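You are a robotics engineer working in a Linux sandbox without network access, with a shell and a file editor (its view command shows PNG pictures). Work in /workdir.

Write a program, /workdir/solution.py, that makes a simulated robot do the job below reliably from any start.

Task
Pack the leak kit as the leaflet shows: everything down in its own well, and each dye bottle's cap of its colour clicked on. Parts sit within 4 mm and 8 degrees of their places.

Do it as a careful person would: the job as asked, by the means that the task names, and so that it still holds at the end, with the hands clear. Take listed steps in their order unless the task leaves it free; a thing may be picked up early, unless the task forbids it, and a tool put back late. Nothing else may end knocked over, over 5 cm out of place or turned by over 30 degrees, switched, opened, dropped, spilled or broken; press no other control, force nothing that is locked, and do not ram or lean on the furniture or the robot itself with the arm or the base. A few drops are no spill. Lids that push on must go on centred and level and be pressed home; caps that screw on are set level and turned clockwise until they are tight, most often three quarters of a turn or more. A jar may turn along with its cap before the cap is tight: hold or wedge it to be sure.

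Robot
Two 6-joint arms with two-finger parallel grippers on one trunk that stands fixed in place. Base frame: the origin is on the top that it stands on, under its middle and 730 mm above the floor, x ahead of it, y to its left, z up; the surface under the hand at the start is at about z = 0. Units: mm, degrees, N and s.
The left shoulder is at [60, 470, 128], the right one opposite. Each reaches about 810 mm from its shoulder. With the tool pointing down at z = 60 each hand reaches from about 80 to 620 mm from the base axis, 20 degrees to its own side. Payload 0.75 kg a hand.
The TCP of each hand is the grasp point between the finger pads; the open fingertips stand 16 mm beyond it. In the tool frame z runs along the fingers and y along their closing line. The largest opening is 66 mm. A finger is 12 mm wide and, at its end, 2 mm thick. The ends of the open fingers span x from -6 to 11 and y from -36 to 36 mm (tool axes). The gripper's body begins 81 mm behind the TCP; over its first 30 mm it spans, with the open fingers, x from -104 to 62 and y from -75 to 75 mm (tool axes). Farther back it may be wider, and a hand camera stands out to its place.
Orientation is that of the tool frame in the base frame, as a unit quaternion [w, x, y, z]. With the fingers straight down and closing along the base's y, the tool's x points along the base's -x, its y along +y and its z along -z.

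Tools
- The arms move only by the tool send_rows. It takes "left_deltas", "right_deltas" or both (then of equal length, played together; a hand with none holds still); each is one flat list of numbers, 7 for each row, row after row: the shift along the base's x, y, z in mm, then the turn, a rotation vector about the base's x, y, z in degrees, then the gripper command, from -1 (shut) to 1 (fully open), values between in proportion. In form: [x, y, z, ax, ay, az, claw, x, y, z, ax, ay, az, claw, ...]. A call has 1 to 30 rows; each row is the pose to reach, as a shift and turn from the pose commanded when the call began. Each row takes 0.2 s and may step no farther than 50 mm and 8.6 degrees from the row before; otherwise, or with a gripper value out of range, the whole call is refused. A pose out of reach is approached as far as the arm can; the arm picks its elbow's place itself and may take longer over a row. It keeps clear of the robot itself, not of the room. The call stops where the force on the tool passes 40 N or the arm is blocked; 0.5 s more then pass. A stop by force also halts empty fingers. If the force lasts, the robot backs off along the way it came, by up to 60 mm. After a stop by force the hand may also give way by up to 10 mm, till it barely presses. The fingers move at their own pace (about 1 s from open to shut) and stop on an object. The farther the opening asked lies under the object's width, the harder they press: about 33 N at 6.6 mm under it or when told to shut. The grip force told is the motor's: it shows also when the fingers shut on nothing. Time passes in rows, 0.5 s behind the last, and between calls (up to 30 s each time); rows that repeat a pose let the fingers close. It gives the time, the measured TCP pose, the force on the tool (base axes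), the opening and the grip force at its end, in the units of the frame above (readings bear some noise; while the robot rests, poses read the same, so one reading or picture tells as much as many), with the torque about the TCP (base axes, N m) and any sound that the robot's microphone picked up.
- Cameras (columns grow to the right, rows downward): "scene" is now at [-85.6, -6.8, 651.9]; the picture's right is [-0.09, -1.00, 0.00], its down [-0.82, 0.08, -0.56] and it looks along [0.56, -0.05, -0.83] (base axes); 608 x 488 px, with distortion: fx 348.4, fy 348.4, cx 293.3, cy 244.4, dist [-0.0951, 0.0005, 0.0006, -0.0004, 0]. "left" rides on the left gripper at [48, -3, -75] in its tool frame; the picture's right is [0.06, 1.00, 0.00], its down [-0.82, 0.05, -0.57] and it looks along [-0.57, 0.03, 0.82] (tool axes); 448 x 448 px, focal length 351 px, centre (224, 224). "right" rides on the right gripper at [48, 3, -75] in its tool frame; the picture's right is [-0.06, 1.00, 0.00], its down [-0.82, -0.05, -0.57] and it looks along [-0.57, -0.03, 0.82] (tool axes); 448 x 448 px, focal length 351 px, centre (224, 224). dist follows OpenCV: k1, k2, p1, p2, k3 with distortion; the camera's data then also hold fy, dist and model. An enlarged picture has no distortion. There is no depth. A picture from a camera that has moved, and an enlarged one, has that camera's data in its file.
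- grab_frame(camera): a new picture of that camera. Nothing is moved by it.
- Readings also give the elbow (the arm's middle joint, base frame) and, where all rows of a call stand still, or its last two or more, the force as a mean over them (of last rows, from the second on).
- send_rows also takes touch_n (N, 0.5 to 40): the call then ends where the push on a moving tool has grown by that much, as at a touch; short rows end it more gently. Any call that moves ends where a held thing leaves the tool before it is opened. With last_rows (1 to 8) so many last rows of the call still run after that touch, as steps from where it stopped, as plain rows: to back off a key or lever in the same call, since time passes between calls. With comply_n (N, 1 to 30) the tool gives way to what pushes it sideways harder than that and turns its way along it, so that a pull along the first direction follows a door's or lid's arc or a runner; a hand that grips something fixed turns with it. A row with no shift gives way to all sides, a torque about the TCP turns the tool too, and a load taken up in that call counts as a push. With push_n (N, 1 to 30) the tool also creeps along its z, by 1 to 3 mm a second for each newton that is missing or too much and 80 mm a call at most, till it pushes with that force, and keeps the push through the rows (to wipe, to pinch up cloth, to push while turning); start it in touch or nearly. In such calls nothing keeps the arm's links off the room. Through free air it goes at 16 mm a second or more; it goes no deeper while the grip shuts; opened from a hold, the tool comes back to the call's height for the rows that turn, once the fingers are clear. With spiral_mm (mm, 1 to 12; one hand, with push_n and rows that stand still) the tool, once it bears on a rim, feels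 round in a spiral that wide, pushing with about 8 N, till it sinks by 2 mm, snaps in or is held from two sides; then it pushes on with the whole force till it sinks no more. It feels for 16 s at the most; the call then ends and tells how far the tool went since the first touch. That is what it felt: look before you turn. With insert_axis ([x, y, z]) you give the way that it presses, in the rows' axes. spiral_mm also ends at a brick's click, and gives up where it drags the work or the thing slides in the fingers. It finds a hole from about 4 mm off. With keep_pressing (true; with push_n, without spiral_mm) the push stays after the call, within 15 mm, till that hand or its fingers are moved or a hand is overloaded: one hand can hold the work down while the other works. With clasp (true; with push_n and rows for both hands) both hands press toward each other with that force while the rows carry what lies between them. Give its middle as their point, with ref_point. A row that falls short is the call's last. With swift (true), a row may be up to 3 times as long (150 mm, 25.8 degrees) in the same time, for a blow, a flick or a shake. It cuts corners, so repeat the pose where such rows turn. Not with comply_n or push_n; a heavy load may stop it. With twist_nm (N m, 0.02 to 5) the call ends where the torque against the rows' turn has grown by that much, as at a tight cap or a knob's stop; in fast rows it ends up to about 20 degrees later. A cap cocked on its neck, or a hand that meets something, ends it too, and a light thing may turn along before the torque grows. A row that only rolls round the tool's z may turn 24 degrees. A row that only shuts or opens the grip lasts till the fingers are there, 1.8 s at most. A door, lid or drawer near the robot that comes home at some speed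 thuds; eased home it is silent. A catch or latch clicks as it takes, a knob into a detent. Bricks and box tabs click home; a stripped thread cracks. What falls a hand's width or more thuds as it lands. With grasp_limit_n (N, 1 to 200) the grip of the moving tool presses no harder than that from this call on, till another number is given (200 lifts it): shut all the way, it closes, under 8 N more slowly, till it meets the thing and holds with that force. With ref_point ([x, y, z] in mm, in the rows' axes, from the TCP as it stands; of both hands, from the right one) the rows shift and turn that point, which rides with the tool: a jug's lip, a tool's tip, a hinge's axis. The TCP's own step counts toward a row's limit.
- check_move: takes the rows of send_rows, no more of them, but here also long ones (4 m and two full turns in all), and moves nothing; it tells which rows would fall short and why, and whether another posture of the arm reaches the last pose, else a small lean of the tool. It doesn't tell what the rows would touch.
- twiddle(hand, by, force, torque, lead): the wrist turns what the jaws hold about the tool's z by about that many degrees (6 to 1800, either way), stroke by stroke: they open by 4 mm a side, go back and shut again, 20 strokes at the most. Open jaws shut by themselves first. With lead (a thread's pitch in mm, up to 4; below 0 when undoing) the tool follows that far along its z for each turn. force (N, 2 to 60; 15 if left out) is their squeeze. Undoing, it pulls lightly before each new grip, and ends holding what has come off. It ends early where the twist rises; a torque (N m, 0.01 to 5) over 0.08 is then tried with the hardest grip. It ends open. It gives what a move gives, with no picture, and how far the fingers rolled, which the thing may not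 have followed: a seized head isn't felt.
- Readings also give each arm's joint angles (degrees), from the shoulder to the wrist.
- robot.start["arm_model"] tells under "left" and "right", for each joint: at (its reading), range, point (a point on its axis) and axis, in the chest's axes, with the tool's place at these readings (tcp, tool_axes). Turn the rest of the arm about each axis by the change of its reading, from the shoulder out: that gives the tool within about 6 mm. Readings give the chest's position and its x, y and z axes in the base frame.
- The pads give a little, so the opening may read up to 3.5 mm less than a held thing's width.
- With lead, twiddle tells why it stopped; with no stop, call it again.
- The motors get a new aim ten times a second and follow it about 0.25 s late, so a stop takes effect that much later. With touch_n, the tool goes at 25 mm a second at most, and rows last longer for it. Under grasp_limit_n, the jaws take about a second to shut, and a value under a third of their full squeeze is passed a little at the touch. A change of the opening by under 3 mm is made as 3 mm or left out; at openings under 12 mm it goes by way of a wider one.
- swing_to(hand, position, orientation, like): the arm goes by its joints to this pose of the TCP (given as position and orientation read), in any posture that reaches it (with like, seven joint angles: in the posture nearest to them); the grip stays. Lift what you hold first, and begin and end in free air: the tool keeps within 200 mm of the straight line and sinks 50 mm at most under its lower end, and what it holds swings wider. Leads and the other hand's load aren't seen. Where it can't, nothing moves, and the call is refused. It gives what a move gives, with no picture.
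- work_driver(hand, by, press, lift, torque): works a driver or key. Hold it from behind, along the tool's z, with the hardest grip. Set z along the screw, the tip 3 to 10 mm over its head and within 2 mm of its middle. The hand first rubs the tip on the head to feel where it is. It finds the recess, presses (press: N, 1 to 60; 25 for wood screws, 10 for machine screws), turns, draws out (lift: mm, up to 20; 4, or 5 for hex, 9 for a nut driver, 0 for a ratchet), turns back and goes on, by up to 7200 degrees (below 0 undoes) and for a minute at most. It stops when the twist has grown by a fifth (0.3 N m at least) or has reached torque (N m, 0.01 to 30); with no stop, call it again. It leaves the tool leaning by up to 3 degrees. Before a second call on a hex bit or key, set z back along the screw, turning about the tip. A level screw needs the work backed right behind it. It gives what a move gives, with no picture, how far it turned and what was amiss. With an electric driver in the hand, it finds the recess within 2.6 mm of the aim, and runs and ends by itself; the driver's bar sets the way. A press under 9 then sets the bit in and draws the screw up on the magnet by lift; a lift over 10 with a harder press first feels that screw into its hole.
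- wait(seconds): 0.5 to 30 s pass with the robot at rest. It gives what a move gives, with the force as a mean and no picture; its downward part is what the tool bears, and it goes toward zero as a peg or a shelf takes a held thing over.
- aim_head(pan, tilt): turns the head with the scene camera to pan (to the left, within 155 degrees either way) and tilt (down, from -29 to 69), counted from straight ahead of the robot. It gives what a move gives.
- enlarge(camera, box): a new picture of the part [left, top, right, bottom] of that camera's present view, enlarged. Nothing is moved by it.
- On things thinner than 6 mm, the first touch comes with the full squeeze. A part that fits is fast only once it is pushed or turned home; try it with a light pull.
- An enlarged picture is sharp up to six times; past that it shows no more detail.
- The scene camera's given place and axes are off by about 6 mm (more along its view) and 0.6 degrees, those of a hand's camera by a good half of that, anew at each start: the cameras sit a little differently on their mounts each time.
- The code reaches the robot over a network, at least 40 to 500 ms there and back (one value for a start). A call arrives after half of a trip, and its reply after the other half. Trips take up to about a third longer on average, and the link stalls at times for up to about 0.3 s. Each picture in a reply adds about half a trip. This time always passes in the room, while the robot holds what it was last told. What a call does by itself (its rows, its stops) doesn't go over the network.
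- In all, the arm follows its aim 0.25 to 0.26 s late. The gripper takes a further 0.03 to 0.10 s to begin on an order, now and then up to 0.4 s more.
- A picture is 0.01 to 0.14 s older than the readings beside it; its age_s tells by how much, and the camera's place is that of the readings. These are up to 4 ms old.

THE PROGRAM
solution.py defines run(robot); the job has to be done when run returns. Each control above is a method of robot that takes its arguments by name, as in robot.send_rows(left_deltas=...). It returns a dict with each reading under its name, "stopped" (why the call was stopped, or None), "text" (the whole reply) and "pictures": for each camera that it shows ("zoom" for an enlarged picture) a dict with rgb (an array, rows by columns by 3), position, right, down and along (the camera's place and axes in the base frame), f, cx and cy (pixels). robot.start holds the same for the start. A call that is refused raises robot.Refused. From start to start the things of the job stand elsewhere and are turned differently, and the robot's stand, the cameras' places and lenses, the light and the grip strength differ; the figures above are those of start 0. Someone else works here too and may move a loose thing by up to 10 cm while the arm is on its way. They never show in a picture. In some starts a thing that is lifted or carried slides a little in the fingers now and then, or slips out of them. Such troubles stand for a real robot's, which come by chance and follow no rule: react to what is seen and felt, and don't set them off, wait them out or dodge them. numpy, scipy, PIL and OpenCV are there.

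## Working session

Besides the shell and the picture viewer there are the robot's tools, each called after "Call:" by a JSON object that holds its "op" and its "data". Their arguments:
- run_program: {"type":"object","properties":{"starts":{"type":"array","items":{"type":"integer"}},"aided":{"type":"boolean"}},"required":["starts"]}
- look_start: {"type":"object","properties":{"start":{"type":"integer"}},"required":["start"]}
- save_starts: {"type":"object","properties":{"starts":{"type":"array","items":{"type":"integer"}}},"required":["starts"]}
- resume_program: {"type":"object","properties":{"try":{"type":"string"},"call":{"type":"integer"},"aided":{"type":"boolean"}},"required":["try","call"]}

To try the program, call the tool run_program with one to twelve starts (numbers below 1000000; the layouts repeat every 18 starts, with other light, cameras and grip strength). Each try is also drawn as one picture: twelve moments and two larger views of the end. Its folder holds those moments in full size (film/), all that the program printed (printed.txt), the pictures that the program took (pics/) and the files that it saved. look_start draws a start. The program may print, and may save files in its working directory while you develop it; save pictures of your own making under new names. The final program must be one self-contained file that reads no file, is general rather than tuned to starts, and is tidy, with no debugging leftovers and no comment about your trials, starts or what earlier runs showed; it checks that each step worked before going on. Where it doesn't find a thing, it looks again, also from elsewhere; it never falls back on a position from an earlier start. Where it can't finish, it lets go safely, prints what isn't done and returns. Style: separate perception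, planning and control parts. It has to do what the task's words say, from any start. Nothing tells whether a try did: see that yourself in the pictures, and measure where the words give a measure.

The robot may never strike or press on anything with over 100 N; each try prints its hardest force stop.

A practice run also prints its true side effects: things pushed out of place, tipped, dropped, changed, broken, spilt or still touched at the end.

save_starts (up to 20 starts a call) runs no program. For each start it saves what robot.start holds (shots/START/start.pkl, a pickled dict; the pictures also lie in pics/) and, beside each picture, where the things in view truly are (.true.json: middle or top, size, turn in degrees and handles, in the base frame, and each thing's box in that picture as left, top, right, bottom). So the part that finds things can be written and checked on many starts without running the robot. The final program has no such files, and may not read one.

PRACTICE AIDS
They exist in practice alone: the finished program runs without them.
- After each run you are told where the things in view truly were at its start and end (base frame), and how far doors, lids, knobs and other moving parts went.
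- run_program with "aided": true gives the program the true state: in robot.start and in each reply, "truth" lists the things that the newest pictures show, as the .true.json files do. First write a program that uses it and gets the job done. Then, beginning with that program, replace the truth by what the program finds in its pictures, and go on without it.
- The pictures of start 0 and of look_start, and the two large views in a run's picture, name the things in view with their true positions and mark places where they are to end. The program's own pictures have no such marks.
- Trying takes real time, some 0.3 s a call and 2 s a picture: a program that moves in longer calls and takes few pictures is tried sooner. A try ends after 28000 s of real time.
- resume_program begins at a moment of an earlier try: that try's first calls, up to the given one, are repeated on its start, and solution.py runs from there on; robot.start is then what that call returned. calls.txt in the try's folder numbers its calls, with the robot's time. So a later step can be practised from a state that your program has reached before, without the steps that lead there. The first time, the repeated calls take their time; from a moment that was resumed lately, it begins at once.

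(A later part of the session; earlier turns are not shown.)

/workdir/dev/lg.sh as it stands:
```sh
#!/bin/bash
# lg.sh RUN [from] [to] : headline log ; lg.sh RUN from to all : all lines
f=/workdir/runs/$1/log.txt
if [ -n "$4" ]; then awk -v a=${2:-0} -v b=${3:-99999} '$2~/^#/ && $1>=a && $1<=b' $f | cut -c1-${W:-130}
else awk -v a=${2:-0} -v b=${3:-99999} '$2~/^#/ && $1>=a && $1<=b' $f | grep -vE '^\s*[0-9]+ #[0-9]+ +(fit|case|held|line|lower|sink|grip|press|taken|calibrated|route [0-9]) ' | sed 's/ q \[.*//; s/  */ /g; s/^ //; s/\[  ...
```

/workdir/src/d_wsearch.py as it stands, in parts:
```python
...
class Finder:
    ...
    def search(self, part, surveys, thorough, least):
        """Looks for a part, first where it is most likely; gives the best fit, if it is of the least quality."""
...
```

```bash
cd /workdir && cat src/g_arm.py
```

```text
# ======================================================================================
# Control: moving one arm and its fingers
# ======================================================================================

class Setback(Exception):
    """A step didn't go as planned."""


class Arm:
    """Moves one arm by joint paths, aiming ahead of each joint by its sag and its friction."""

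    JUMP = np.array([.12, .25, .6, .25, .5, .3])  # a joint that breaks loose goes at least so far
    SCATTER = np.array([.06, .12, .2, .1, .17, .13])  # and it comes to rest about so far from where it should
    TEAMS = np.insert((np.arange(32)[:, None] >> np.arange(5)) & 1, 1, 1, 1)  # the shoulder with any of the other joints

    def __init__(self, robot, name):
        self.robot, self.name, self.reading = robot, name, robot.start
        mount = inverse(self.read_pose()) @ View(robot.start['pictures'][name]).place
        self.kin = Kinematics(robot.start['arm_model'][name], np.array(robot.start['chest position']), mount)
        self.opening, self.aim, self.way, self.adrift = Gripper.FULL_OPENING, None, np.zeros(6), True
        self.trim = np.zeros((2, 6))  # what each joint's lag has been found to differ by, going back and going on
        self.clicked = False

    def value(self, key):
        return self.reading[f'{self.name}_{key}']

    def read_pose(self):
        w, x, y, z = self.value('orientation')
        return pose(self.value('position'), Rotation.from_quat([x, y, z, w]).as_matrix())

    def joints(self):
        """The joint readings, sharpened by the finer reading of the tool's pose."""
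        q = np.delete(np.array(self.value('joint angles')), 2)
        weight = 1 / np.array([.1, .1, .1, .06, .06, .06])
        slope = self.kin.jacobian(q) * weight[:, None]
        miss = difference(self.read_pose(), self.kin.nominal(q)[0]) * weight
        return q + np.linalg.solve(slope.T @ slope + np.eye(6) / .05 ** 2, slope.T @ miss)

    def tool(self):
        return self.kin.tool(self.joints())

    def width(self):
        return self.value('gripper_width')

    def lag(self, q, way):
        """By how much the joints stay off their aim at q, when they last moved this way (-1 to 1 each)."""
        T, elbow, wrist = self.kin.nominal(q)
        out = [np.linalg.norm(p[:2] - self.kin.shoulder[:2]) for p in (elbow, wrist, wrist + 75 * T[:3, 2])]
        load = np.dot(out, [8.9e-3, 3.7e-3, 7.4e-3]) * np.array([0, 1, 0, 0, 0, 0])
        sag, friction = .21 * load + [0, 0, .33, 0, 0, 0], .07 * load + [.16, .63, .45, .19, .27, .22]
        return sag - way * friction + ((1 - way) * self.trim[0] + (1 + way) * self.trim[1]) / 2

    def note_lag(self, moved):
        """Learns from where these joints have come to rest in free air."""
        q = self.joints()
        self.trim += .3 * np.clip(q - self.aim - self.lag(q, self.way), -1, 1) * moved * (self.way == [[-1], [1]])

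    def command(self, control, **arguments):
        try:
            self.reading = getattr(self.robot, control)(**arguments)
        except self.robot.Refused as refusal:
            raise Setback(f'refused: {refusal}') from None
        self.clicked |= any(sound in self.reading['text'] for sound in ('snap', 'click'))
        if self.reading['stopped']:
            self.aim, self.way, self.adrift = self.joints(), np.zeros(6), True
            raise Setback(self.reading['stopped'])

    def anchor(self):
        """Makes the commanded pose known again, by commanding the present one outright. Needs free air."""
        q = self.joints()
        aim = q - self.lag(q, np.zeros(6))
        T = self.kin.nominal(aim)[0]
        x, y, z, w = Rotation.from_matrix(T[:3, :3]).as_quat().tolist()
        self.command('swing_to', hand=self.name, position=T[:3, 3].tolist(), orientation=[w, x, y, z], like=np.insert(q, 2, 0).tolist())
        self.aim, self.way, self.adrift = aim, np.zeros(6), False

    def play(self, aims, **options):
        """Sends one row for each aim, and more where aims lie too far apart."""
        rows = [self.aim]
        for aim in aims:
            step = difference(self.kin.nominal(aim)[0], self.kin.nominal(rows[-1])[0])
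            parts = int(max(np.linalg.norm(step[:3]) / 47, np.linalg.norm(step[3:]) / 8.2)) + 1
            rows += list(np.linspace(rows[-1], aim, parts + 1)[1:])
        rows = np.array(rows[1:])
        while len(rows):
            deltas = difference(self.kin.nominal(rows[:30])[0], self.kin.nominal(self.aim)[0])
            count = int(np.argmax(np.r_[np.linalg.norm(deltas[:, 3:], axis=1), 180] > 165))
            flat = np.c_[deltas[:count], np.full(count, 2 * self.opening / Gripper.FULL_OPENING - 1)].ravel().tolist()
            self.command('send_rows', **{self.name + '_deltas': flat}, **options)
            self.aim, rows = rows[count - 1], rows[count:]

    def follow(self, path, speed):
        """Goes through the joint readings of a path at a speed, or at one for each, setting off and arriving gently."""
        corners = np.vstack([self.joints(), path])
        marks = np.arange(len(corners))
        shares = np.linspace(0, len(path), 200)
        dense = np.array([np.interp(shares, marks, joint) for joint in corners.T]).T
        poses = self.kin.nominal(dense)[0]
        steps = difference(poses[1:], poses[:-1])
        spans = np.r_[0, np.maximum(np.linalg.norm(steps[:, :3], axis=1), 5.2 * np.linalg.norm(steps[:, 3:], axis=1)) + 1e-6]
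        gone, limit = np.cumsum(spans), np.interp(shares, marks[1:], np.broadcast_to(speed, len(path)))
        limit[[0, -1]] = 25
        clock = np.cumsum(spans / (limit + 4 * np.abs(gone[:, None] - gone)).min(1))
        ticks = np.linspace(0, clock[-1], int(clock[-1] / .2) + 2)[1:]
        aims, before = [], corners[0]
        for q in np.array([np.interp(ticks, clock, joint) for joint in dense.T]).T:
            self.way = np.clip(self.way + (q - before) / .08, -1, 1)
            aims.append(q - self.lag(q, self.way))
            before = q
        self.play(aims + aims[-1:])
        self.note_lag(np.ptp(corners, axis=0) > 1)

    def glide(self, goal, speed=60.):
        """Takes the tool to a pose on a straight line."""
        start = self.tool()
        step = difference(goal, start)
        shares = np.linspace(0, 1, int(np.abs(step).max() / 8) + 2)[1:, None]
        path, ok = self.kin.solve(pose(start[:3, 3] + shares * step[:3], rot(shares * step[3:]) @ start[:3, :3]), 2.5)
        if not ok.all() or np.abs(np.diff(np.vstack([self.joints(), path]), axis=0)).max() > 30:
            raise Setback('out of reach')
        self.follow(path, speed)

    def nudge(self, step, ahead=0., rows=1):
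        """Turns those joints whose step isn't zero, and leaves the others stuck where they are."""
        q, moving = self.joints(), step != 0
        self.way = np.where(moving, np.sign(step), self.way)
        return [np.where(moving, q + share * step + ahead - self.lag(q, self.way), self.aim)
                for share in np.r_[np.arange(1, rows + 1) / rows, 1]]

    def heave(self, rise):
        """Raises or lowers the tool by the shoulder alone, which never lets it swerve."""
        q = self.joints()
        self.play(self.nudge(self.kin.heaved(q, rise) - q, rows=int(abs(rise) / 7) + 1))

    def height(self, goal, point):
        """How far a point of the tool is above where the goal puts it."""
        return ((self.tool() - goal) @ pose(point))[2, 3]

    def correction(self, goal, point, tolerance):
        """The joints' step that brings a point of the tool to where the goal puts it. A joint takes no part where
        its scatter would cost more than it gains, by the tolerance of each shift and turn."""
        q = self.joints()
        landed = self.kin.heaved(q, -self.height(goal, point), point)
        miss = difference(goal @ pose(point), self.kin.tool(landed) @ pose(point))
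        slope = self.kin.jacobian(landed, point) / tolerance[:, None]
        teams = slope * self.TEAMS[:, None]
        across = np.swapaxes(teams, 1, 2)
        steps = np.linalg.solve(across @ teams + np.eye(6) / 2.5 ** 2, (across @ (miss / tolerance))[..., None])[..., 0]
        level = slope - np.outer(slope[:, 1], slope[2] / slope[2, 1])
        costs = ((miss / tolerance - steps @ slope.T) ** 2).sum(1) + self.TEAMS @ (.5 * ((level * self.SCATTER) ** 2).sum(0) + .5)
        return landed - q + steps[costs.argmin()]

    def line_up(self, goal, point, tolerance, tries=7):
        """Sets the other joints, in free air above the goal, so that the shoulder alone can lower the tool onto it.
        Tells whether anything had to move."""
        start = self.reading
        for _ in range(tries):
            step = self.correction(goal, point, tolerance) * (1 - SHOULDER)
            if not step.any():
                break
            q, rises = self.joints(), self.kin.jacobian(self.joints(), point)[2]
            lowest = self.height(goal, point) + np.minimum(step * rises - (step != 0) * self.JUMP * np.abs(rises), 0).sum()
            if lowest < 3:
                self.heave(6 - lowest)
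                continue
            short = (step != 0) & (np.abs(step) < self.JUMP)
            run_up = np.where(short, step + 1.4 * self.JUMP * np.where(np.abs(rises) > 1, np.sign(rises), -np.sign(step)), step)
            aims = self.nudge(run_up)
            if short.any():
                self.way = np.where(short, np.sign(step - run_up), self.way)
                aims += [np.where(short, q + step - self.lag(q, self.way), aims[-1])] * 2
            self.play(aims)
            self.note_lag(step != 0)
        return self.reading is not start

    def lower(self, goal, point, slack=1.2):
        """Lowers a point of the tool by the shoulder to the height that the goal gives it, never pressing hard; tells
        how far above that it stays."""
        for ahead in (-.1, .1, .4):
            height, q = self.height(goal, point), self.joints()
            if height < slack:
                break
            self.play(self.nudge(self.kin.heaved(q, -height, point) - q, ahead, int(height / 4) + 1))
        return self.height(goal, point)

    def sink(self, goal, point, tolerance):
        """Takes a point of the tool straight down to where the goal puts it; tells how far above that it stays."""
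        self.play(self.nudge(self.correction(goal, point, tolerance), rows=2))
        return self.height(goal, point)

    def stray(self, goal):
        """The level shift and the turn that would bring the fingertips in line with the goal."""
        return difference(goal @ pose(Gripper.TIP), self.tool() @ pose(Gripper.TIP)) * (1, 1, 0, 1, 1, 1)

    def press(self, force, step, farthest=np.inf):
        """Presses straight down with the fingertips, by aiming past the joints as far as they give under that force
        (N) but no more than farthest, and aside by a shift and turn."""
        q, self.way = self.joints(), SHOULDER
        aside, (turns, shift) = np.linalg.solve(self.kin.jacobian(q, Gripper.TIP), step), self.kin.give(q, Gripper.TIP)
        self.play([q + aside + min(force, farthest / abs(shift[2])) * turns - self.lag(q, self.way)] * 3)

    def relax(self):
        """Aims each joint at the middle of its friction, so that the tool presses on nothing and stays where it is."""
        q, self.way = self.joints(), np.zeros(6)
        self.play([q - self.lag(q, self.way)])

    def grip(self, opening, force=200.):
        """Sets the fingers, and waits till they are there or hold something."""
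        rows = 1 + int(abs(opening - self.width()) / 33)
        self.opening = opening
        self.play([self.aim] * rows, grasp_limit_n=float(force))

    def look(self):
        """A view from the hand's camera, placed by the calibration."""
        view = View(self.robot.grab_frame(camera=self.name)['pictures'][self.name], self.tool() @ self.kin.lens())
        return view.screen([(Gripper.shape(self.width() + 2 * (self.opening == 0)), self.tool())])
```

```bash
cd /workdir && cat > dev/v.py <<'E'
import re,glob
for f in sorted(glob.glob('/workdir/runs/031_*/log.txt'))+sorted(glob.glob('/workdir/runs/024_*/log.txt')):
    seq=[];name=None
    for l in open(f):
        m=re.search(r'(SET|PRESS ON) (\w+ \w+)',l)
        if m: name=m.group(2); seq=[]
        m=re.search(r'stray \[(.*?)\] h(\S+) F \[(.*?)\]',l)
        if m: seq.append((float(m.group(2)),[float(x) for x in m.group(1).split()],[int(x) for x in m.group(3).split()]))
        m=re.search(r'(PACKED|LEFT|STOPPED) (.*)',l)
        if m and seq and name and 'bung' in name:
            if len(seq)>3: print(f.split('/')[3][9:],name[:9],' '.join('%.1f'%s[0] for s in seq),'F',max(s[2][2] for s in seq),'last',seq[-1][1],m.group(1),re.sub(' +',' ',m.group(2)[m.group(2).find('['):m.group(2).find(']')+1]) if m.group(1)!='STOPPED' else '')
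            seq=[]
E
python3 dev/v.py; W=150 dev/lg.sh 031_start45 186 262 all | sed 's/  */ /g' | grep -vE " (case|line|held) "
```

```text
37 widest bu 3.9 1.3 1.0 -1.3 F 17 last [0.8, -0.3, -0.3, -0.2, 0.2] PACKED [-0.4 0.9 0.6 0.7 0.4 0.3]
37 wide bung 8.4 4.1 0.9 -2.1 -2.2 -2.3 -2.3 -2.3 -2.3 F 23 last [1.5, -0.3, -0.0, -0.0, -0.0] PACKED [-1.1 0.7 0.9 0.2 -0.2 0.3]
37 narrow bu 6.8 -2.1 -2.4 -2.5 -2.4 -2.6 -2.5 -2.6 -2.7 -2.9 F 15 last [-1.7, -2.8, 0.2, -0.0, -0.2] LEFT [ 0.7 1.9 2.6 -9.3 -2. -5.1]
37 narrow bu 2.4 1.3 1.0 0.9 0.8 0.7 0.7 0.6 0.6 0.6 F 22 last [-1.1, 2.0, 0.3, -0.3, 0.4] PACKED [ 1. -0.6 0.5 -0.3 0.2 3.9]
37 narrowest 4.2 1.0 1.0 0.8 F 17 last [0.2, 0.0, -0.3, 0.5, 0.1] PACKED [ 0.5 0.1 0.7 0.2 -0.8 0.5]
38 widest bu 7.1 2.2 1.6 1.4 1.1 1.0 1.0 0.3 -0.5 -1.1 F 31 last [0.8, -1.6, 0.1, 0.1, -0.0] PACKED [1.1 0.3 0.8 0.1 0.2 2.1]
38 narrowest 6.4 2.3 2.1 1.8 1.7 1.4 1.2 0.7 -0.5 F 32 last [-0.5, 3.9, 0.9, 0.2, -0.4] PACKED [ 0.6 -1.3 1.5 5. -2. 0. ]
39 widest bu 6.4 0.7 0.7 0.7 0.7 0.6 0.5 0.5 F 17 last [-1.0, -1.8, -0.2, -0.5, -0.2] STOPPED 
39 wide bung 7.3 3.2 1.7 0.6 F 17 last [-0.6, 1.3, 0.8, 1.1, -0.4] PACKED [ 0.5 -0.7 1.2 0.4 -1.9 1. ]
39 narrow bu 5.4 1.0 1.0 1.1 1.0 0.9 0.9 0.9 0.9 0.7 F 27 last [0.2, -1.0, -0.1, -0.2, 0.0] STOPPED 
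39 narrow bu 1.0 0.8 0.9 0.8 0.7 0.8 0.7 0.7 0.5 0.4 F 20 last [-2.4, -1.4, 0.2, 0.0, 0.1] PACKED [-1. 0.8 0.8 0.3 -0.1 -0. ]
39 narrowest 5.9 3.8 3.5 1.9 1.2 1.3 1.2 1.2 1.2 1.1 F 32 last [1.2, 0.1, 0.3, -0.4, -0.2] PACKED [-1.1 0.2 0.8 0.2 0.5 0.9]
40 widest bu 6.6 3.1 2.8 0.9 -0.0 F 22 last [0.8, 0.9, 0.3, 0.3, -0.4] PACKED [-0.6 -0.9 0.6 0.1 0. 0.6]
40 narrow bu 6.2 3.1 2.5 1.7 1.5 0.1 0.1 0.0 0.1 -0.2 F 31 last [-0.4, -2.3, -0.2, -0.2, 0.0] PACKED [ 0.7 1.2 0.8 0.3 -0.6 -0. ]
40 narrowest 6.1 4.8 -0.8 -0.4 -0.5 F 16 last [1.5, 1.3, 0.1, -0.2, -0.3] PACKED [-1.2 0.1 0.4 -0.4 0. 3.7]
41 narrowest 10.3 3.0 2.8 2.4 1.8 1.4 0.6 -0.3 -0.4 -0.5 F 35 last [-0.0, 1.8, 0.2, 0.1, 0.0] PACKED [ 0.2 -1.2 0.6 -0.1 -0.2 -1.2]
42 widest bu 1.6 1.5 1.5 1.5 1.3 -0.7 F 22 last [0.9, 0.3, 0.0, -0.4, 0.2] PACKED [-0.8 -0.4 0.7 -0.4 0.2 -0.5]
42 wide bung 7.3 1.1 1.2 1.2 1.2 1.2 1.1 1.1 1.0 1.0 F 33 last [0.1, 0.6, 0.0, -0.2, 0.4] PACKED [-0.1 0.1 0.8 -0.1 0. -3.5]
42 narrow bu 6.7 6.0 4.4 3.5 2.9 2.6 2.2 1.9 1.4 0.2 F 27 last [1.1, -2.4, -0.5, -0.2, 0.1] PACKED [-0.4 1.2 1.1 -0.8 -0.7 0. ]
42 narrowest 7.4 1.9 1.2 1.1 1.0 0.8 0.9 F 30 last [-0.3, 2.0, 0.4, 0.2, -0.1] PACKED [ 0.2 -1.2 1. 0.1 -0. 2.7]
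43 wide bung 5.4 2.1 1.8 0.1 -0.1 -0.1 -0.4 -0.6 -0.6 -0.6 F 21 last [-0.2, 1.9, 0.3, -0.3, 0.1] PACKED [ 0.3 -1. 1. -0.1 0.2 -0.7]
43 narrow bu 6.3 2.0 1.9 1.4 0.2 F 14 last [0.9, -1.3, -0.1, -0.1, 0.3] PACKED [-0.6 1.3 1.2 0.2 -0.5 -0.2]
43 narrowest 8.6 2.8 2.5 2.2 1.9 1.7 1.6 F 21 last [-0.2, 2.4, 0.9, 0.8, -0.4] STOPPED 
45 narrow bu 6.4 2.8 2.7 1.5 1.3 1.1 1.1 0.8 0.7 0.4 F 30 last [0.8, -2.1, -0.7, -0.1, 0.2] PACKED [ 0.2 0.9 1.1 -0.2 -0.2 0.7]
49 wide bung 10.4 5.0 1.8 1.4 -0.0 -0.1 -0.1 -0.1 -0.1 F 20 last [1.5, 0.1, 0.1, -0.1, -0.1] PACKED [-1. 0. 0.9 0.9 0.3 -0. ]
49 narrow bu 7.3 0.9 1.1 0.9 0.9 0.8 0.6 F 32 last [0.9, -2.5, -1.1, 0.9, 0.7] PACKED [-0.7 1.7 1.3 -1.8 -1.5 0.1]
49 narrowest 8.0 4.2 3.2 2.5 2.2 2.1 1.8 1.3 F 32 last [1.1, 2.8, 1.1, 0.7, -0.7] PACKED [-0.2 -1.2 1. 1.3 -2.1 1.1]
50 narrow bu 6.6 1.4 1.3 1.4 1.4 1.4 1.4 0.1 -0.8 F 34 last [-0.7, -3.3, -0.6, 0.0, 0.1] PACKED [ 1. 1. 1.4 -2.3 -2.2 0. ]
50 narrowest 4.7 1.2 1.1 1.1 0.9 0.8 0.8 0.8 0.7 0.6 F 29 last [-0.3, 2.0, 0.3, -0.1, -0.2] PACKED [ 0.9 -0.7 0.6 -0.4 -0.2 -0.1]
19 widest bu 9.7 -0.1 -0.6 -1.0 F 9 last [0.7, 0.3, 0.1, 0.1, 0.2] PACKED [ 0.9 0.3 0.7 0.5 0.5 -0.8]
19 narrow bu 7.6 1.5 1.5 1.5 1.4 1.4 1.5 1.4 1.4 1.3 F 29 last [-0.4, -1.7, -0.5, 0.3, 0.3] PACKED [ 0.2 1.2 1.2 -0.7 -0.7 0.3]
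19 narrowest 5.4 3.0 1.3 1.2 1.1 1.1 1.0 0.9 0.8 0.8 F 26 last [0.4, 2.3, 0.8, -0.0, -0.2] PACKED [ 0.1 -0.2 0.8 -0.5 0.9 0.9]
21 widest bu 5.5 1.7 1.6 1.4 1.4 1.2 1.0 0.6 -2.1 -4.2 F 29 last [4.5, -1.8, 0.0, 0.5, 1.6] PACKED [ 1. 0.1 1.2 0.3 -0.6 1.6]
21 wide bung 7.0 2.1 1.8 1.8 1.6 1.4 0.4 0.2 -0.2 -0.5 F 32 last [-0.5, 2.3, 0.2, 0.1, -0.1] PACKED [ 0.7 -0.9 1. 0.6 -1. 1. ]
21 narrow bu 7.9 4.3 4.0 3.7 2.6 2.6 2.6 2.5 2.6 2.6 F 26 last [0.2, -1.4, -0.3, -0.1, 0.1] PACKED [ 0.2 1.1 1.7 -2.6 -0.6 0.6]
21 narrowest 8.3 10.9 8.3 -2.1 -2.8 F 22 last [-0.8, 0.6, 0.3, 0.5, -0.5] LEFT [ 0.5 -1.5 2. 7.3 6.3 5. ]
21 narrowest 3.0 2.5 2.0 1.7 1.5 1.5 1.4 1.2 1.0 0.9 F 31 last [0.5, -0.8, -0.1, -0.1, 0.1] PACKED [-0.8 0.8 0.7 -0.2 -0. 2.6]
24 narrow bu 7.6 3.0 1.9 1.5 1.0 0.9 0.7 F 19 last [0.4, -1.5, -0.6, 0.3, 0.1] PACKED [ 0.1 1.2 1. -0.7 -0.5 -0.1]
24 narrowest 5.1 1.1 1.2 1.3 1.3 1.3 1.3 1.3 1.2 0.8 F 35 last [-0.2, 2.4, 0.2, -0.4, 0.3] PACKED [ 0.4 -0.9 0.7 0.2 0. -0. ]
26 widest bu 6.4 5.0 2.8 0.2 -0.1 -0.1 F 22 last [-0.2, -1.4, -0.2, 0.3, 0.4] PACKED [-0. 1.2 0.8 0.5 0. 1.1]
26 narrowest 1.3 1.0 1.0 0.9 1.0 0.8 0.8 0.8 0.8 F 26 last [-1.5, -1.2, -0.2, -0.2, -0.3] PACKED [ 1.2 0.5 0.9 0.2 0.1 -2. ]
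29 wide bung 4.6 2.7 2.6 1.6 0.6 F 13 last [-0.1, 0.5, -0.2, 0.2, -0.0] PACKED [ 0.2 -0.2 0.5 -0.1 0.1 0.4]
29 narrow bu 7.1 3.2 2.3 1.7 1.5 1.2 1.0 0.8 0.0 -1.5 F 33 last [0.0, -1.7, -0.4, -0.2, -0.2] LEFT [ 0.3 1.2 0.7 -0.4 -1.3 -5.9]
29 narrow bu 1.0 0.9 0.8 0.8 0.7 F 19 last [0.1, -0.5, -0.1, 0.2, -0.6] PACKED [-0. 1.2 0.6 -0. -0.1 -5.7]
29 narrowest 6.8 4.5 3.1 1.2 0.6 F 17 last [1.3, 1.3, 0.1, -0.2, 0.1] LEFT [-1.1 -0.5 0.8 0.4 1. 7.5]
29 narrowest 1.7 1.5 1.4 1.4 1.2 1.2 1.1 1.1 F 32 last [0.6, 0.2, 0.0, -0.1, -0.2] STOPPED 
29 narrowest 1.6 1.3 1.1 1.0 0.9 0.8 0.7 F 29 last [0.3, -0.8, 0.0, 0.2, -0.3] PACKED [-0.2 0.3 0.7 0.3 -0.3 1.5]
30 narrow bu 6.6 1.3 1.0 1.0 1.0 1.0 1.0 0.9 F 30 last [-0.1, -2.7, -1.0, 0.9, 1.1] PACKED [ 0.6 0.6 1.5 -0.5 -1.3 0.4]
30 narrowest 6.3 2.5 2.3 1.6 1.5 0.5 0.5 0.4 0.0 -0.1 F 31 last [-0.1, 2.0, 0.1, -0.2, 0.3] PACKED [ 0.4 -0.8 0.9 0.3 -0.3 -0.2]
32 widest bu 5.4 0.8 0.1 0.1 F 11 last [1.4, -1.1, -0.8, 0.8, 0.7] PACKED [-0.7 1.3 1.5 -0.5 -1.2 -0.3]
32 narrow bu 6.6 3.7 1.3 1.0 0.8 0.8 0.5 0.5 0.5 0.4 F 26 last [0.6, -2.0, -0.3, -0.2, 0.3] PACKED [ 0. 1.3 1. -1.2 -1.3 -0. ]
32 narrowest 6.1 1.0 0.9 0.7 0.6 0.3 -0.3 -0.4 -0.5 -0.5 F 20 last [-0.1, 1.6, -0.2, 0.1, 0.4] PACKED [ 0.8 -0.8 0.5 -0.1 -0.2 -0.1]
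33 narrowest 6.9 1.5 1.7 1.5 1.6 1.6 1.6 1.1 1.2 F 30 last [0.1, 3.4, 0.7, 0.5, -0.7] PACKED [ 0.7 -1.3 0.9 2.2 -1. -0. ]
34 narrow bu 6.6 3.5 3.3 3.2 3.0 2.4 0.8 F 28 last [-0.3, -3.8, -1.5, 1.2, 0.5] STOPPED 
34 narrow bu 1.6 1.0 0.9 -0.2 -0.2 -0.2 -0.3 -0.4 -0.6 F 20 last [0.0, 1.2, 0.4, -0.1, -0.2] PACKED [-0.2 -0.1 0.5 -0.2 0.3 -0.7]
34 narrowest 4.3 3.6 1.0 0.9 0.7 F 21 last [0.2, 1.2, 0.2, 0.1, -0.2] LEFT [-0.5 -1.2 0.8 0.1 0.6 7.5]
34 narrowest 1.6 1.0 1.1 1.2 1.2 1.0 1.0 0.9 0.8 0.5 F 32 last [0.3, 1.6, 0.4, -0.3, 0.2] PACKED [-0.9 -0.9 1. 1.8 -0.1 2.6]
54 narrow bu 12.1 4.0 0.1 0.1 -0.0 -0.2 F 14 last [0.9, -1.2, -0.5, -0.1, -0.0] PACKED [-0.8 0.9 1. -0.5 -0.1 0.4]
54 narrowest 7.1 2.1 1.8 1.5 0.4 0.3 0.3 0.3 0.3 F 24 last [-0.4, 1.4, 0.1, -0.4, 0.0] PACKED [ 0.6 -0.6 0.9 -0.4 1.3 -0. ]
 188 #90 DRIFT [ 0.2 -2.5 0.3]
 188 #90 fit widest bung d38 q0.92/239 [-1.1 -1.1 -1.1 -0.1 0.1 -1.2]
 188 #90 LEFT widest bung [38.6 67.4 17. -0.1 0.1 58.1] TRUE [ 7.2 -7.6 -0.9] tilt 0 yaw 149.0
 199 #95 TAKE widest bung right [ 404.8 -112.4 65.9] tilt 10 w 17.00 q [41. 36. 64.5 5.9 86.6 70.6]
 205 #98 fit widest bung d40 q0.79/343 [ 0.1 0.2 -0.3 0.7 0. 0.2]
 208 #100 fit widest bung d42 q0.84/302 [-0. -0.1 0.1 -0.3 -0. 0.1]
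 214 #104 lower [-1. -0.4 -2.6 -0.2 0.1 0.2] 3
 216 #105 grip 0.00 -> 12.50 15.40
 216 #105 taken True TRUE [ 8.1 -6.7 -0.7] tilt 1 yaw 148.0
 218 #107 SET widest bung final cost 1.60 tilt 10 lift 0.0 q [ 38.2 16.4 100.8 6. 60.7 122.5]
 218 #107 route None 0.31
 218 #107 SETBACK no free route
 218 #107 SET widest bung [ 483.8 -347.4 12. ] cost 7.80 tilt 10 lift 0.0 q [14.8 32.5 76.7 -1. 84.6 13.9]
 218 #107 route 3.21 0.10
 226 #110 lower [ 0.5 0.3 -0.2 -0.4 -0.1 -0.1] 1
 229 #112 grip 35.00 -> 35.40 0.10
 232 #115 fit widest bung d49 q0.90/343 [ 0.9 5.6 -0.3 0.1 -0.5 -1. ]
 232 #115 LEFT widest bung [ 118.4 -162. -12.2 -0.3 -0.5 88.3] TRUE [ 4.3 -8.2 0.3] tilt 0 yaw 179.0
 232 #118 TAKE widest bung right [ 484.7 -341.8 36.7] tilt 1 w 17.00 q [16.6 25.5 87.5 -3.7 70.1 17.4]
 237 #121 fit widest bung d50 q0.93/335 [-0.2 -0.1 0.2 0. 0.4 0.2]
 240 #123 fit widest bung d51 q0.93/285 [ 0.3 -0.1 0.3 -0. 0.3 0. ]
 244 #126 lower [ 0.2 -0.4 0.9 0.1 -0.3 -0.1] 2
 247 #127 grip 0.00 -> 11.90 14.10
 247 #127 taken True TRUE [ 4.2 -9. -0.2] tilt 0 yaw 179.0
 248 #129 SET widest bung final cost 0.73 tilt 0 lift 0.0 q [ 42.8 20.8 92.8 -3.8 70.5 -47.9]
 257 #132 lower [-1.5 -0.3 -1.7 -0.5 0.3 -0.1] 1
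 258 #133 sink [-1. 0.1 0.4 -0.6 0.5 -0.1]
 260 #134 sink [ 0.2 1.1 2.9 -0.5 0.3 -0. ]
 260 #134 stray [-0.4 -1.3 0.5 -0.3 0. ] h2.9 F [-1 -2 5]
 261 #135 stray [-0.2 -1.2 -0. 0.2 0.1] h0.7 F [ 2 1 13]
```

```bash
cd /workdir && cat src/f_plan.py
```

```text
# ======================================================================================
# Planning: clearance, routes, and the choice of arm, grasp and stopover
# ======================================================================================

class Space:
    """The free space round one arm, and the tool's poses at which it has had setbacks."""

    ENOUGH = 22.
    FINGER_MARGINS = np.tile(1 + (Gripper.TIP[2] - Gripper.SECTIONS[:, 0]) / 14, 10)

    def __init__(self, world, kin):
        self.world, self.kin, self.shunned = world, kin, []

    def gaps(self, q, opening, left_out=(), held=None, enough=ENOUGH):
        """The least room (mm) round the arm in each posture; held is a part with its pose in the tool frame."""
        T, elbow, wrist = self.kin.limbs(q)
        across, shares = unit(np.cross(Z, wrist - self.kin.shoulder))[:, None], np.linspace(0, 1, 9)[1:, None]
        upper = self.kin.shoulder + (elbow - self.kin.shoulder)[:, None] * shares[2:]
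        fore = elbow[:, None] + (wrist - elbow)[:, None] * shares
        links = [link + side * across * half for side in (1, -1) for link, half in ((upper, 28), (fore, 30 - 22 * shares))]
        points = [apply(T, Gripper.fingers(opening)), apply(T, Gripper.BALLS[:, :3])] + links
        radii = [self.FINGER_MARGINS, Gripper.BALLS[:, 3], np.full(28, 36.)]
        if held:
            points, radii = points + [apply(T @ held[1], held[0].skin)], radii + [np.ones(len(held[0].skin))]
        points, radii = np.concatenate(points, 1).reshape(-1, 3), np.tile(np.concatenate(radii), len(q))
        low, high, room = points - radii[:, None], points + radii[:, None], np.full(len(points), enough)
        for shape, place in self.world.bodies(*left_out):
            corners = apply(place, shape.corners)
            near = np.flatnonzero(low[:, 2] < corners[:, 2].max() + enough)
            for k in (1, 0):
                near = near[(low[near, k] < corners[:, k].max() + enough) & (high[near, k] > corners[:, k].min() - enough)]
            if len(near):
                away = shape.distance((points[near] - place[:3, 3]) @ place[:3, :3], radii[near] + enough)
                room[near] = np.minimum(room[near], away - radii[near])
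        own = np.linalg.norm(apply(T, Gripper.BALLS[:, :3])[..., :2] - self.kin.shoulder[:2], axis=-1).min(1) - 85
        return np.minimum(room.reshape(len(q), -1).min(1), own)

    def exits(self, q):
        """Postures above and behind a posture."""
        T = self.kin.tool(q)
        ways = np.array([Z, unit(Z - T[:3, 2]), -T[:3, 2]])
        raised, ok = self.kin.solve(shifted(T, np.vstack([ways * 35, ways * 75])))
        return np.vstack([raised[ok], q - np.outer([3, 7, 15, 28], SHOULDER)])

    def route(self, start, goal, opening, left_out=(), held=None, roomy=35.):
        """Postures along a short path that keeps well clear of everything, with the room at each; or None."""
        random, exits, routes = np.random.default_rng(0), [self.exits(start), self.exits(goal)], []
        for count, scatter in ((30, 1), (80, 1.7), (160, 2.5)):
            between = start + (goal - start) * random.uniform(-.1, 1.1, (count, 6)) - np.outer(random.uniform(5, 35, count), SHOULDER)
            between = np.clip(between + scatter * random.normal(size=(count, 6)) * (8, 6, 10, 10, 12, 0), self.kin.LOW, self.kin.HIGH)
            routes += filter(None, [self.link(start, goal, exits, between, lambda q: self.gaps(q, opening, left_out, held, roomy), roomy)])
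            if routes and (routes[-1][1] < 10).sum() < 8:
                break
        return min(routes, key=lambda route: np.exp(-route[1] / 4).sum(), default=None)

    @staticmethod
    def link(start, goal, exits, between, gaps, roomy):
        """The best such path by way of the exits of both ends and of some postures between them."""
        nodes = np.vstack([start, goal, *exits, between])
        owner = np.repeat([1, 0, 0, 1, 2], [1, 1, len(exits[0]), len(exits[1]), len(between)])

        def toll(room):
            return 1 + ((roomy - room) / 8) ** 2 + np.exp(np.minimum((5 - room) / 1.5, 12))

        rooms = gaps(nodes)
        lengths = np.linalg.norm((nodes[:, None] - nodes) * (8, 8, 6, 3, 3, 2), axis=-1)
        costs = 25 + lengths + np.minimum(lengths, 40) * (toll(rooms)[:, None] + toll(rooms) - 2) / 4
        for end in (0, 1):
            costs[end, owner != end] = costs[owner != end, end] = 0
        legs, guessed = {}, np.ones(costs.shape, bool)
        for _ in range(300):
            before, path = dijkstra(costs, indices=0, return_predecessors=True)[1], [1]
            while path[0] != 0:
                path.insert(0, before[path[0]])
            unknown = [leg for leg in zip(path, path[1:]) if leg not in legs]
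            if not unknown:
                postures, room = (np.concatenate(column) for column in zip(*(legs[leg] for leg in zip(path, path[1:]))))
                return (postures, room) if room.min() > min(3, rooms[:2].min() - 2) else None
            for a, b in unknown:
                q = np.linspace(nodes[a], nodes[b], int(lengths[a, b] / 14) + 3)[1:]
                legs[a, b] = q, gaps(q)
                costs[a, b], guessed[a, b] = 25 + lengths[a, b] * toll(legs[a, b][1]).mean(), False
            costs[guessed] *= 1.02
        return None

    def widest(self, postures, least, left_out):
        """The opening, of least or some more, that still leaves the fingers room in all these postures."""
        for opening in np.minimum(least + np.array([10, 7, 4]), Gripper.FULL_OPENING):
            if self.gaps(postures, opening, left_out).min() > min(3, self.gaps(postures, least, left_out).min() - .3):
                return opening
        return least

    def strain(self, T, leeway=0.):
        """The postures for these tool poses, and how awkward they are (inf where the arm can't take them)."""
        q, ok = self.kin.solve(T, leeway)
        spare = np.minimum(q - self.kin.LOW, self.kin.HIGH - q)
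        cost = (np.maximum(1 - spare / (5, 5, 20, 10, 12, 10), 0) ** 2).sum(-1) * 3 + 2 * (spare.min(-1) < 0)
        for other in self.shunned:
            cost += 5 * (np.abs(T - other) < (.25, .25, .25, 12)).all((-1, -2))
        return q, np.where(ok, cost, np.inf)


def evolve(rate, low, high, scatter):
    """A random search for numbers between low and high that closes in on the best; rate gives the costs of rows of
    numbers, strictly or leniently. Gives the least cost, and its row."""
    random = np.random.default_rng(0)
    rows = random.uniform(low, high, (60000, len(low)))
    for share in (1, .6, .4, .2):
        best = np.repeat(rows[np.argsort(rate(rows, False))[:40]], 40, 0)
        rows = np.clip(best + share * random.normal(size=best.shape) * scatter, low, high)
    costs = rate(rows, True)
    return costs.min(), rows[[costs.argmin()]]


class Move:
    """A carry: the arm, its grasp (the tool in the part's frame), the part's pose at the end, and the tool's then."""

    def __init__(self, cost, arm=None, index=None, target=None, tool=None, final=False):
        self.cost, self.arm, self.index, self.target, self.tool, self.final = cost, arm, index, target, tool, final


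class Planner:
    """Chooses how a part gets to its seat: in one carry, or with a stopover for a new grasp."""

    BACK, STOPOVER, LEAST_ROOM = 60., 7., -2.

    def __init__(self, world, spaces):
        self.world, self.spaces, self.intended = world, spaces, Move(np.inf)

    def reach(self, arm, tools, rise, back, gripping=True):
        """Postures at each tool pose, above it and behind it, and a cost that knows nothing of obstacles."""
        space, slant = self.spaces[arm], np.abs(tools[..., 2, 1]) * gripping
        q, strain = space.strain(np.stack([tools, shifted(tools, rise * Z), tools @ pose(-back * Z)]), 1)
        tilt, sight = angle_between(tools[..., :3, 2], -Z), angle_between((tools @ space.kin.mount)[..., :3, 2], -Z)
        cost = strain.max(0) + (tilt / 40) ** 2 + 3 * slant ** 2 + 2 * (slant > .45) + (np.maximum(sight - 45, 0) / 25) ** 2
        return q, np.where((np.ptp(q, axis=0).max(-1) < 45) & (tilt < 88) & (slant < .55), cost, np.inf)

    def rate(self, arm, part, tools, openings, rise, back, push=0., least=LEAST_ROOM):
        """The cost of these tool poses at a part, the fingers being that far open, and pressing down with a push."""
        space, cost, down = self.spaces[arm], np.full(tools.shape[:-2], np.inf), tools[..., 2, 2] < 0
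        q, costs = self.reach(arm, tools[down], rise, back, np.any(openings))
        if push:
            ok = np.isfinite(costs)
            costs[ok] += (np.linalg.norm(space.kin.give(q[0, ok], Gripper.TIP)[1][:, :2], axis=1) * push / 12) ** 2
        openings, room = np.broadcast_to(openings, cost.shape)[down], np.full(len(costs), Space.ENOUGH)
        for postures, spare in zip(q, (0, 0, 3)):
            ok = np.flatnonzero(np.isfinite(costs))
            for some in np.array_split(ok, len(ok) // 1500 + 1) if len(ok) else ():
                room[some] = np.minimum(room[some], space.gaps(postures[some], openings[some], [part.shape]) - spare)
            costs[room < least] = np.inf
        cost[down] = costs + 4 * np.exp(-np.maximum(room, least) / 2.5) + 2 * (room < 0)
        return cost

    def picks(self, arm, part, T, grasps):
        """For each grasp the least cost of taking the part from the pose T, and the tool's pose then."""
        tools = T @ part.spins[:, None] @ grasps.poses
        cost = self.rate(arm, part, tools, grasps.openings, 10, self.BACK, part.push * (T is part.pose and self.world.lodged(part)))
        return cost.min(0), tools[cost.argmin(0), np.arange(len(grasps.poses))]

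    def places(self, arm, part, T, grasps, final):
        """For each grasp the least cost of setting the part down at the pose T, and the tool's pose when it lets go."""
        costs, poses = np.full(len(grasps.poses), np.inf), np.zeros(grasps.poses.shape)
        for lift in np.unique(np.linspace(0, part.drop if final else 4, 13 if final and len(costs) == 1 else 4)):
            fall = .3 * lift + final * max(lift - part.depth + 2, 0)
            todo = np.flatnonzero(costs > fall + 1.5)
            tools = shifted(T, lift * Z) @ part.spins[:, None] @ grasps.poses[todo]
            cost = self.rate(arm, part, tools, grasps.releases[todo], final * part.depth - lift + 10, 35, final * part.push) + fall
            better = cost.min(0) < costs[todo]
            costs[todo[better]], poses[todo[better]] = cost.min(0)[better], tools[cost.argmin(0), np.arange(len(todo))][better]
        return costs, poses

    def first_move(self, part):
        """The arm, the tool's pose and the grasp to take the part with, or None."""
        taken = {arm: self.picks(arm, part, part.pose, part.grasps) for arm in self.spaces}
        move = self.intended = self.carry(part, part.grasps, {arm: taken[arm][0] + part.grasps.costs for arm in self.spaces})
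        if np.isfinite(move.cost):
            return move.arm, taken[move.arm][1][move.index], part.grasps[move.index]
        return None

    def pressing_move(self, part):
        """The same for a part that is only to be pressed on."""
        taken = {arm: self.picks(arm, part, part.pose, part.grasps) for arm in self.spaces}
        arm = min(taken, key=lambda arm: (taken[arm][0] + part.grasps.costs).min())
        k = (taken[arm][0] + part.grasps.costs).argmin()
        return (arm, taken[arm][1][k], part.grasps[k]) if np.isfinite(taken[arm][0][k]) else None

    def makeshift_move(self, part):
        """The same with no thought of what comes next, to get a part out of an awkward place: a search among grasps
        that are skewed and off their usual spot."""
        def rate(arm, rows, strict):
            grasps = part.varied_grasps(rows)
            cost = self.rate(arm, part, part.pose @ grasps.poses, grasps.openings, 10, self.BACK, least=-3 if strict else -15) + grasps.costs
            ok = np.flatnonzero(np.isfinite(cost))
            if len(ok):
                cover = part.cover(grasps[ok]) * part.fits(grasps[ok]) * (grasps.breadths[ok] < Gripper.FULL_OPENING - 5)
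                cost[ok] += np.where(cover > 2, 14 * np.exp(-cover / 1.8), np.inf)
            return cost

        limits = np.array([180, 12, 6, 22, 26])
        low, high = np.r_[0, -limits], np.r_[len(part.grasps.poses), limits]
        cost, row, arm = min((evolve(partial(rate, arm), low, high, (0, 8, 2, 1, 4, 4)) + (arm,) for arm in self.spaces), key=itemgetter(0))
        grasp = part.varied_grasps(row)[0]
        return (arm, part.pose @ grasp.poses, grasp) if np.isfinite(cost) else None

    def rolling_move(self, part):
        """The arm, the tool's pose and a level stroke for shut fingertips to roll a lying part away from what it is
        stuck against; or None. The farther behind its top they touch it, the farther they get it."""
        axis, radius, fingers = part.pose[:3, 2], part.shape.high[0], Gripper.fingers(0)
        if not part.round or abs(axis[2]) > .3:
            return None
        way = max(np.outer((1, -1), unit(np.cross(Z, axis))), key=lambda way: self.world.room(part, shifted(part.pose, 6 * way)))
        stroke = (2 * radius + 8) * way

        def touches(rows):
            bearing, lean, roll, along, behind = rows.T
            turns = about(2, bearing) @ about(1, lean) @ about(2, roll - bearing) @ DOWN
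            outward = np.outer(np.cos(behind), Z) - np.outer(np.sin(behind), way)
            foremost = fingers[((outward[:, None] @ turns)[:, 0] @ fingers.T).argmin(1)]
            return pose(part.centre() + np.outer(along, axis) + radius * outward, turns) @ pose(-foremost), foremost[:, 2] == Gripper.TIP[2]

        def rate(arm, rows, strict):
            tools, by_tip = touches(rows)
            cost = sum(self.rate(arm, part, T, 0, 10, self.BACK, least=-2 if strict else -15) for T in (tools, shifted(tools, stroke)))
            return np.where(by_tip, cost - 14 * rows[:, 4] + 2 * (rows[:, 3] / part.shape.reach) ** 2, np.inf)

        half = .3 * (part.shape.high - part.shape.low)[2]
        low, high = (-180, 0, -180, -half, -.5), (180, 60, 180, half, 1.1)
        cost, row, arm = min((evolve(partial(rate, arm), low, high, (6, 4, 10, 6, .12)) + (arm,) for arm in self.spaces), key=itemgetter(0))
        return (arm, shifted(touches(row)[0][0], -2 * way), stroke) if np.isfinite(cost) else None

    def next_move(self, part, arm, grasp, aside):
        """The way on for a part in the fingers. A way to its seat that has turned out not to work is shunned."""
        move = self.carry(part, grasp, {arm: np.zeros(1)}, aside)
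        if self.intended.final and not (move.final or aside):
            self.spaces[arm].shunned.append(self.intended.tool)
        self.intended = move
        return move if move.arm or aside else self.next_move(part, arm, grasp, True)

    def carry(self, part, grasps, costs, aside=False):
        """The cheapest way on for a part that is held by one of these grasps, at these costs for each arm."""
        seat, best = self.world.seat(part), Move(np.inf)

        def consider(target, final, onward):
            nonlocal best
            for arm, cost in costs.items():
                ok = np.flatnonzero(cost + onward < best.cost)
                if len(ok):
                    more, tools = self.places(arm, part, target, grasps[ok], final)
                    k = (cost[ok] + more).argmin()
                    move = Move(cost[ok[k]] + more[k] + onward, arm, ok[k], target, tools[k], final)
                    best = move if move.cost < best.cost else best

        if not aside:
            consider(seat, True, 0)
        if best.cost > self.STOPOVER + 3 and any(np.isfinite(cost).any() for cost in costs.values()):
            lasts = {arm: self.places(arm, part, seat, part.grasps, True)[0] + part.grasps.costs for arm in self.spaces}
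            for T, bound in self.stopovers(part, [(grasps, costs)] + [(part.grasps, lasts)] * (not aside)):
                if bound + self.STOPOVER < best.cost:
                    onward = [30.] * aside
                    for arm, cost in lasts.items():
                        ok = np.flatnonzero(np.isfinite(cost))
                        onward += list(cost[ok] + self.picks(arm, part, T, part.grasps[ok])[0]) if len(ok) else []
                    consider(T, False, self.STOPOVER + min(onward, default=np.inf))
        return best

    def resting_poses(self, part, rest, teams):
        """Poses on the mat or on the foam where the part rests safely, with room round it: for each team of arms some
        that are in reach of all of them."""
        world = self.world
        local = np.vstack([grid(np.arange(-100, 170, 22), np.arange(-396, 397, 22)).reshape(-1, 2),
                           grid(np.arange(-84, 85, 7), np.arange(-140, 141, 7)).reshape(-1, 2)])
        spots = apply(world.case, np.insert(local, 2, 0, 1))
        spots[:, 2] = world.level(spots[:, :2])
        body = apply(rest, part.skin)
        foot, body = (np.linalg.norm(points[:, :2], axis=1).max() for points in (body[body[:, 2] < body[:, 2].min() + 1.5], body))
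        lying = abs(rest[2, 2]) < .99
        rim = local[:, None] + circle(foot + 5 if lying else foot - 1, 0, 4)[0][:, :2]
        hollow = np.any([well.holds(rim) for well in FOAM.wells], 0) | ((np.abs(rim) > FOAM.half - 2).any(-1) & (spots[:, 2:] > MAT_TOP))
        hollow |= lying & np.any([well.holds(local) for well in FOAM.wells], 0)[:, None]
        room = np.where(hollow.mean(1) > (0 if lying else .2), -1, 25.)
        ring = spots[:, None] + np.vstack([circle(r, 3, 12)[0] for r in (body, body / 2)])
        for shape, T in world.bodies(part.shape, *world.fixtures[:2]):
            gaps = shape.distance(apply(inverse(T), ring.reshape(-1, 3)), 25).reshape(len(spots), -1).min(1)
            room = np.minimum(room, np.where((shape is world.case_shape) & (spots[:, 2] > MAT_TOP), 12, gaps))
        cost = np.where(room < 5, np.inf, np.linalg.norm(spots - world.seat(part)[:3, 3], axis=1) / 150 - room / 8 + 10 * hollow.mean(1))
        far = {arm: np.linalg.norm(spots[:, :2] - space.kin.shoulder[:2], axis=1) for arm, space in self.spaces.items()}
        chosen = []
        for team in teams * (24 // len(teams) + 4 * (len(teams) > 1)):
            total = cost + np.max([np.maximum(np.abs(far[arm] - 440) - 60, 0) for arm in team], 0) / 25
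            if np.isfinite(total.min()):
                chosen.append(spots[total.argmin()])
                cost[np.linalg.norm(spots - chosen[-1], axis=1) < 25] = np.inf
        return (pose(np.reshape(chosen, (-1, 3)))[:, None] @ spin(2, part.headings(rest, 30)) @ rest).reshape(-1, 4, 4)

    def stopovers(self, part, legs):
        """Poses to rest the part in, the most promising first, each with a lower bound of the cost of the legs."""
        legs = [(grasps, {arm: cost for arm, cost in costs.items() if np.isfinite(cost).any()}) for grasps, costs in legs]
        if not all(costs for _, costs in legs):
            return []
        teams = sorted({tuple(sorted({giver, taker})) for giver in legs[0][1] for taker in legs[-1][1]})
        poses = np.vstack([self.resting_poses(part, part.rests[k], teams) for k in part.steady])
        bounds = np.zeros(len(poses))
        for grasps, costs in legs:
            alive, least = np.flatnonzero(np.isfinite(bounds)), np.full(len(poses), np.inf)
            for arm, cost in costs.items():
                few = np.argsort(cost)[:np.isfinite(cost).sum()]
                for k in few[::len(few) // 16 + 1]:
                    tools = poses[alive, None] @ part.spins @ grasps.poses[k]
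                    level = (tools[..., 2, 2] < -.2) & (np.abs(tools[..., 2, 1]) < .45)
                    reach = np.full(level.shape, np.inf)
                    reach[level] = self.reach(arm, tools[level], 10, self.BACK)[1]
                    least[alive] = np.minimum(least[alive], reach.min(1) + cost[k])
            bounds += least
        order = np.argsort(bounds)[:np.isfinite(bounds).sum()]
        return [(poses[k], bounds[k] + .5) for k in np.r_[order[:20], order[20::len(order) // 30 + 1]]]
```

```bash
cd /workdir && cat dev/state.py; W=170 dev/lg.sh 031_start45 216 218 all | sed 's/  */ /g'
```

```text
from refit import *
import re
class Rob: pass
def state(run,n,upto=None):
    """world + arms as at saved fit n of a run"""
    d=load(run,n); k=int(run.split('start')[1])%18
    r=Rob(); r.start=pickle.load(open(f'/workdir/shots/{k}/start.pkl','rb')); arms={h:Arm(r,h) for h in('left','right')}
    for l in open(f'/workdir/runs/{run}/log.txt'):
        m=re.search(r'calibrated (\w+) \d+ \[(.*)\]',l)
        if m: arms[m[1]].kin.errors=np.array(m[2].split(),float)
    W.case=d['case']
    for p in W.parts: p.pose=None
    for key,T in d['around']+[(d['shape'],d['pose'])]:
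        if key=='leaflet': W.leaflet=T
        if isinstance(key,str) and key in PART: PART[key].pose=T
    return d,arms,Planner(W,{h:Space(W,a.kin) for h,a in arms.items()})
 216 #105 grip 0.00 -> 12.50 15.40
 216 #105 taken True TRUE [ 8.1 -6.7 -0.7] tilt 1 yaw 148.0
 218 #107 held d43 q0.88/224 [ 0.3 0.2 1.1 0.5 -0.2 0.1] w 11.30 sq
 218 #107 SET widest bung final cost 1.60 tilt 10 lift 0.0 q [ 38.2 16.4 100.8 6. 60.7 122.5]
 218 #107 route None 0.31
 218 #107 SETBACK no free route
 218 #107 SET widest bung [ 483.8 -347.4 12. ] cost 7.80 tilt 10 lift 0.0 q [14.8 32.5 76.7 -1. 84.6 13.9]
 218 #107 route 3.21 0.10
```

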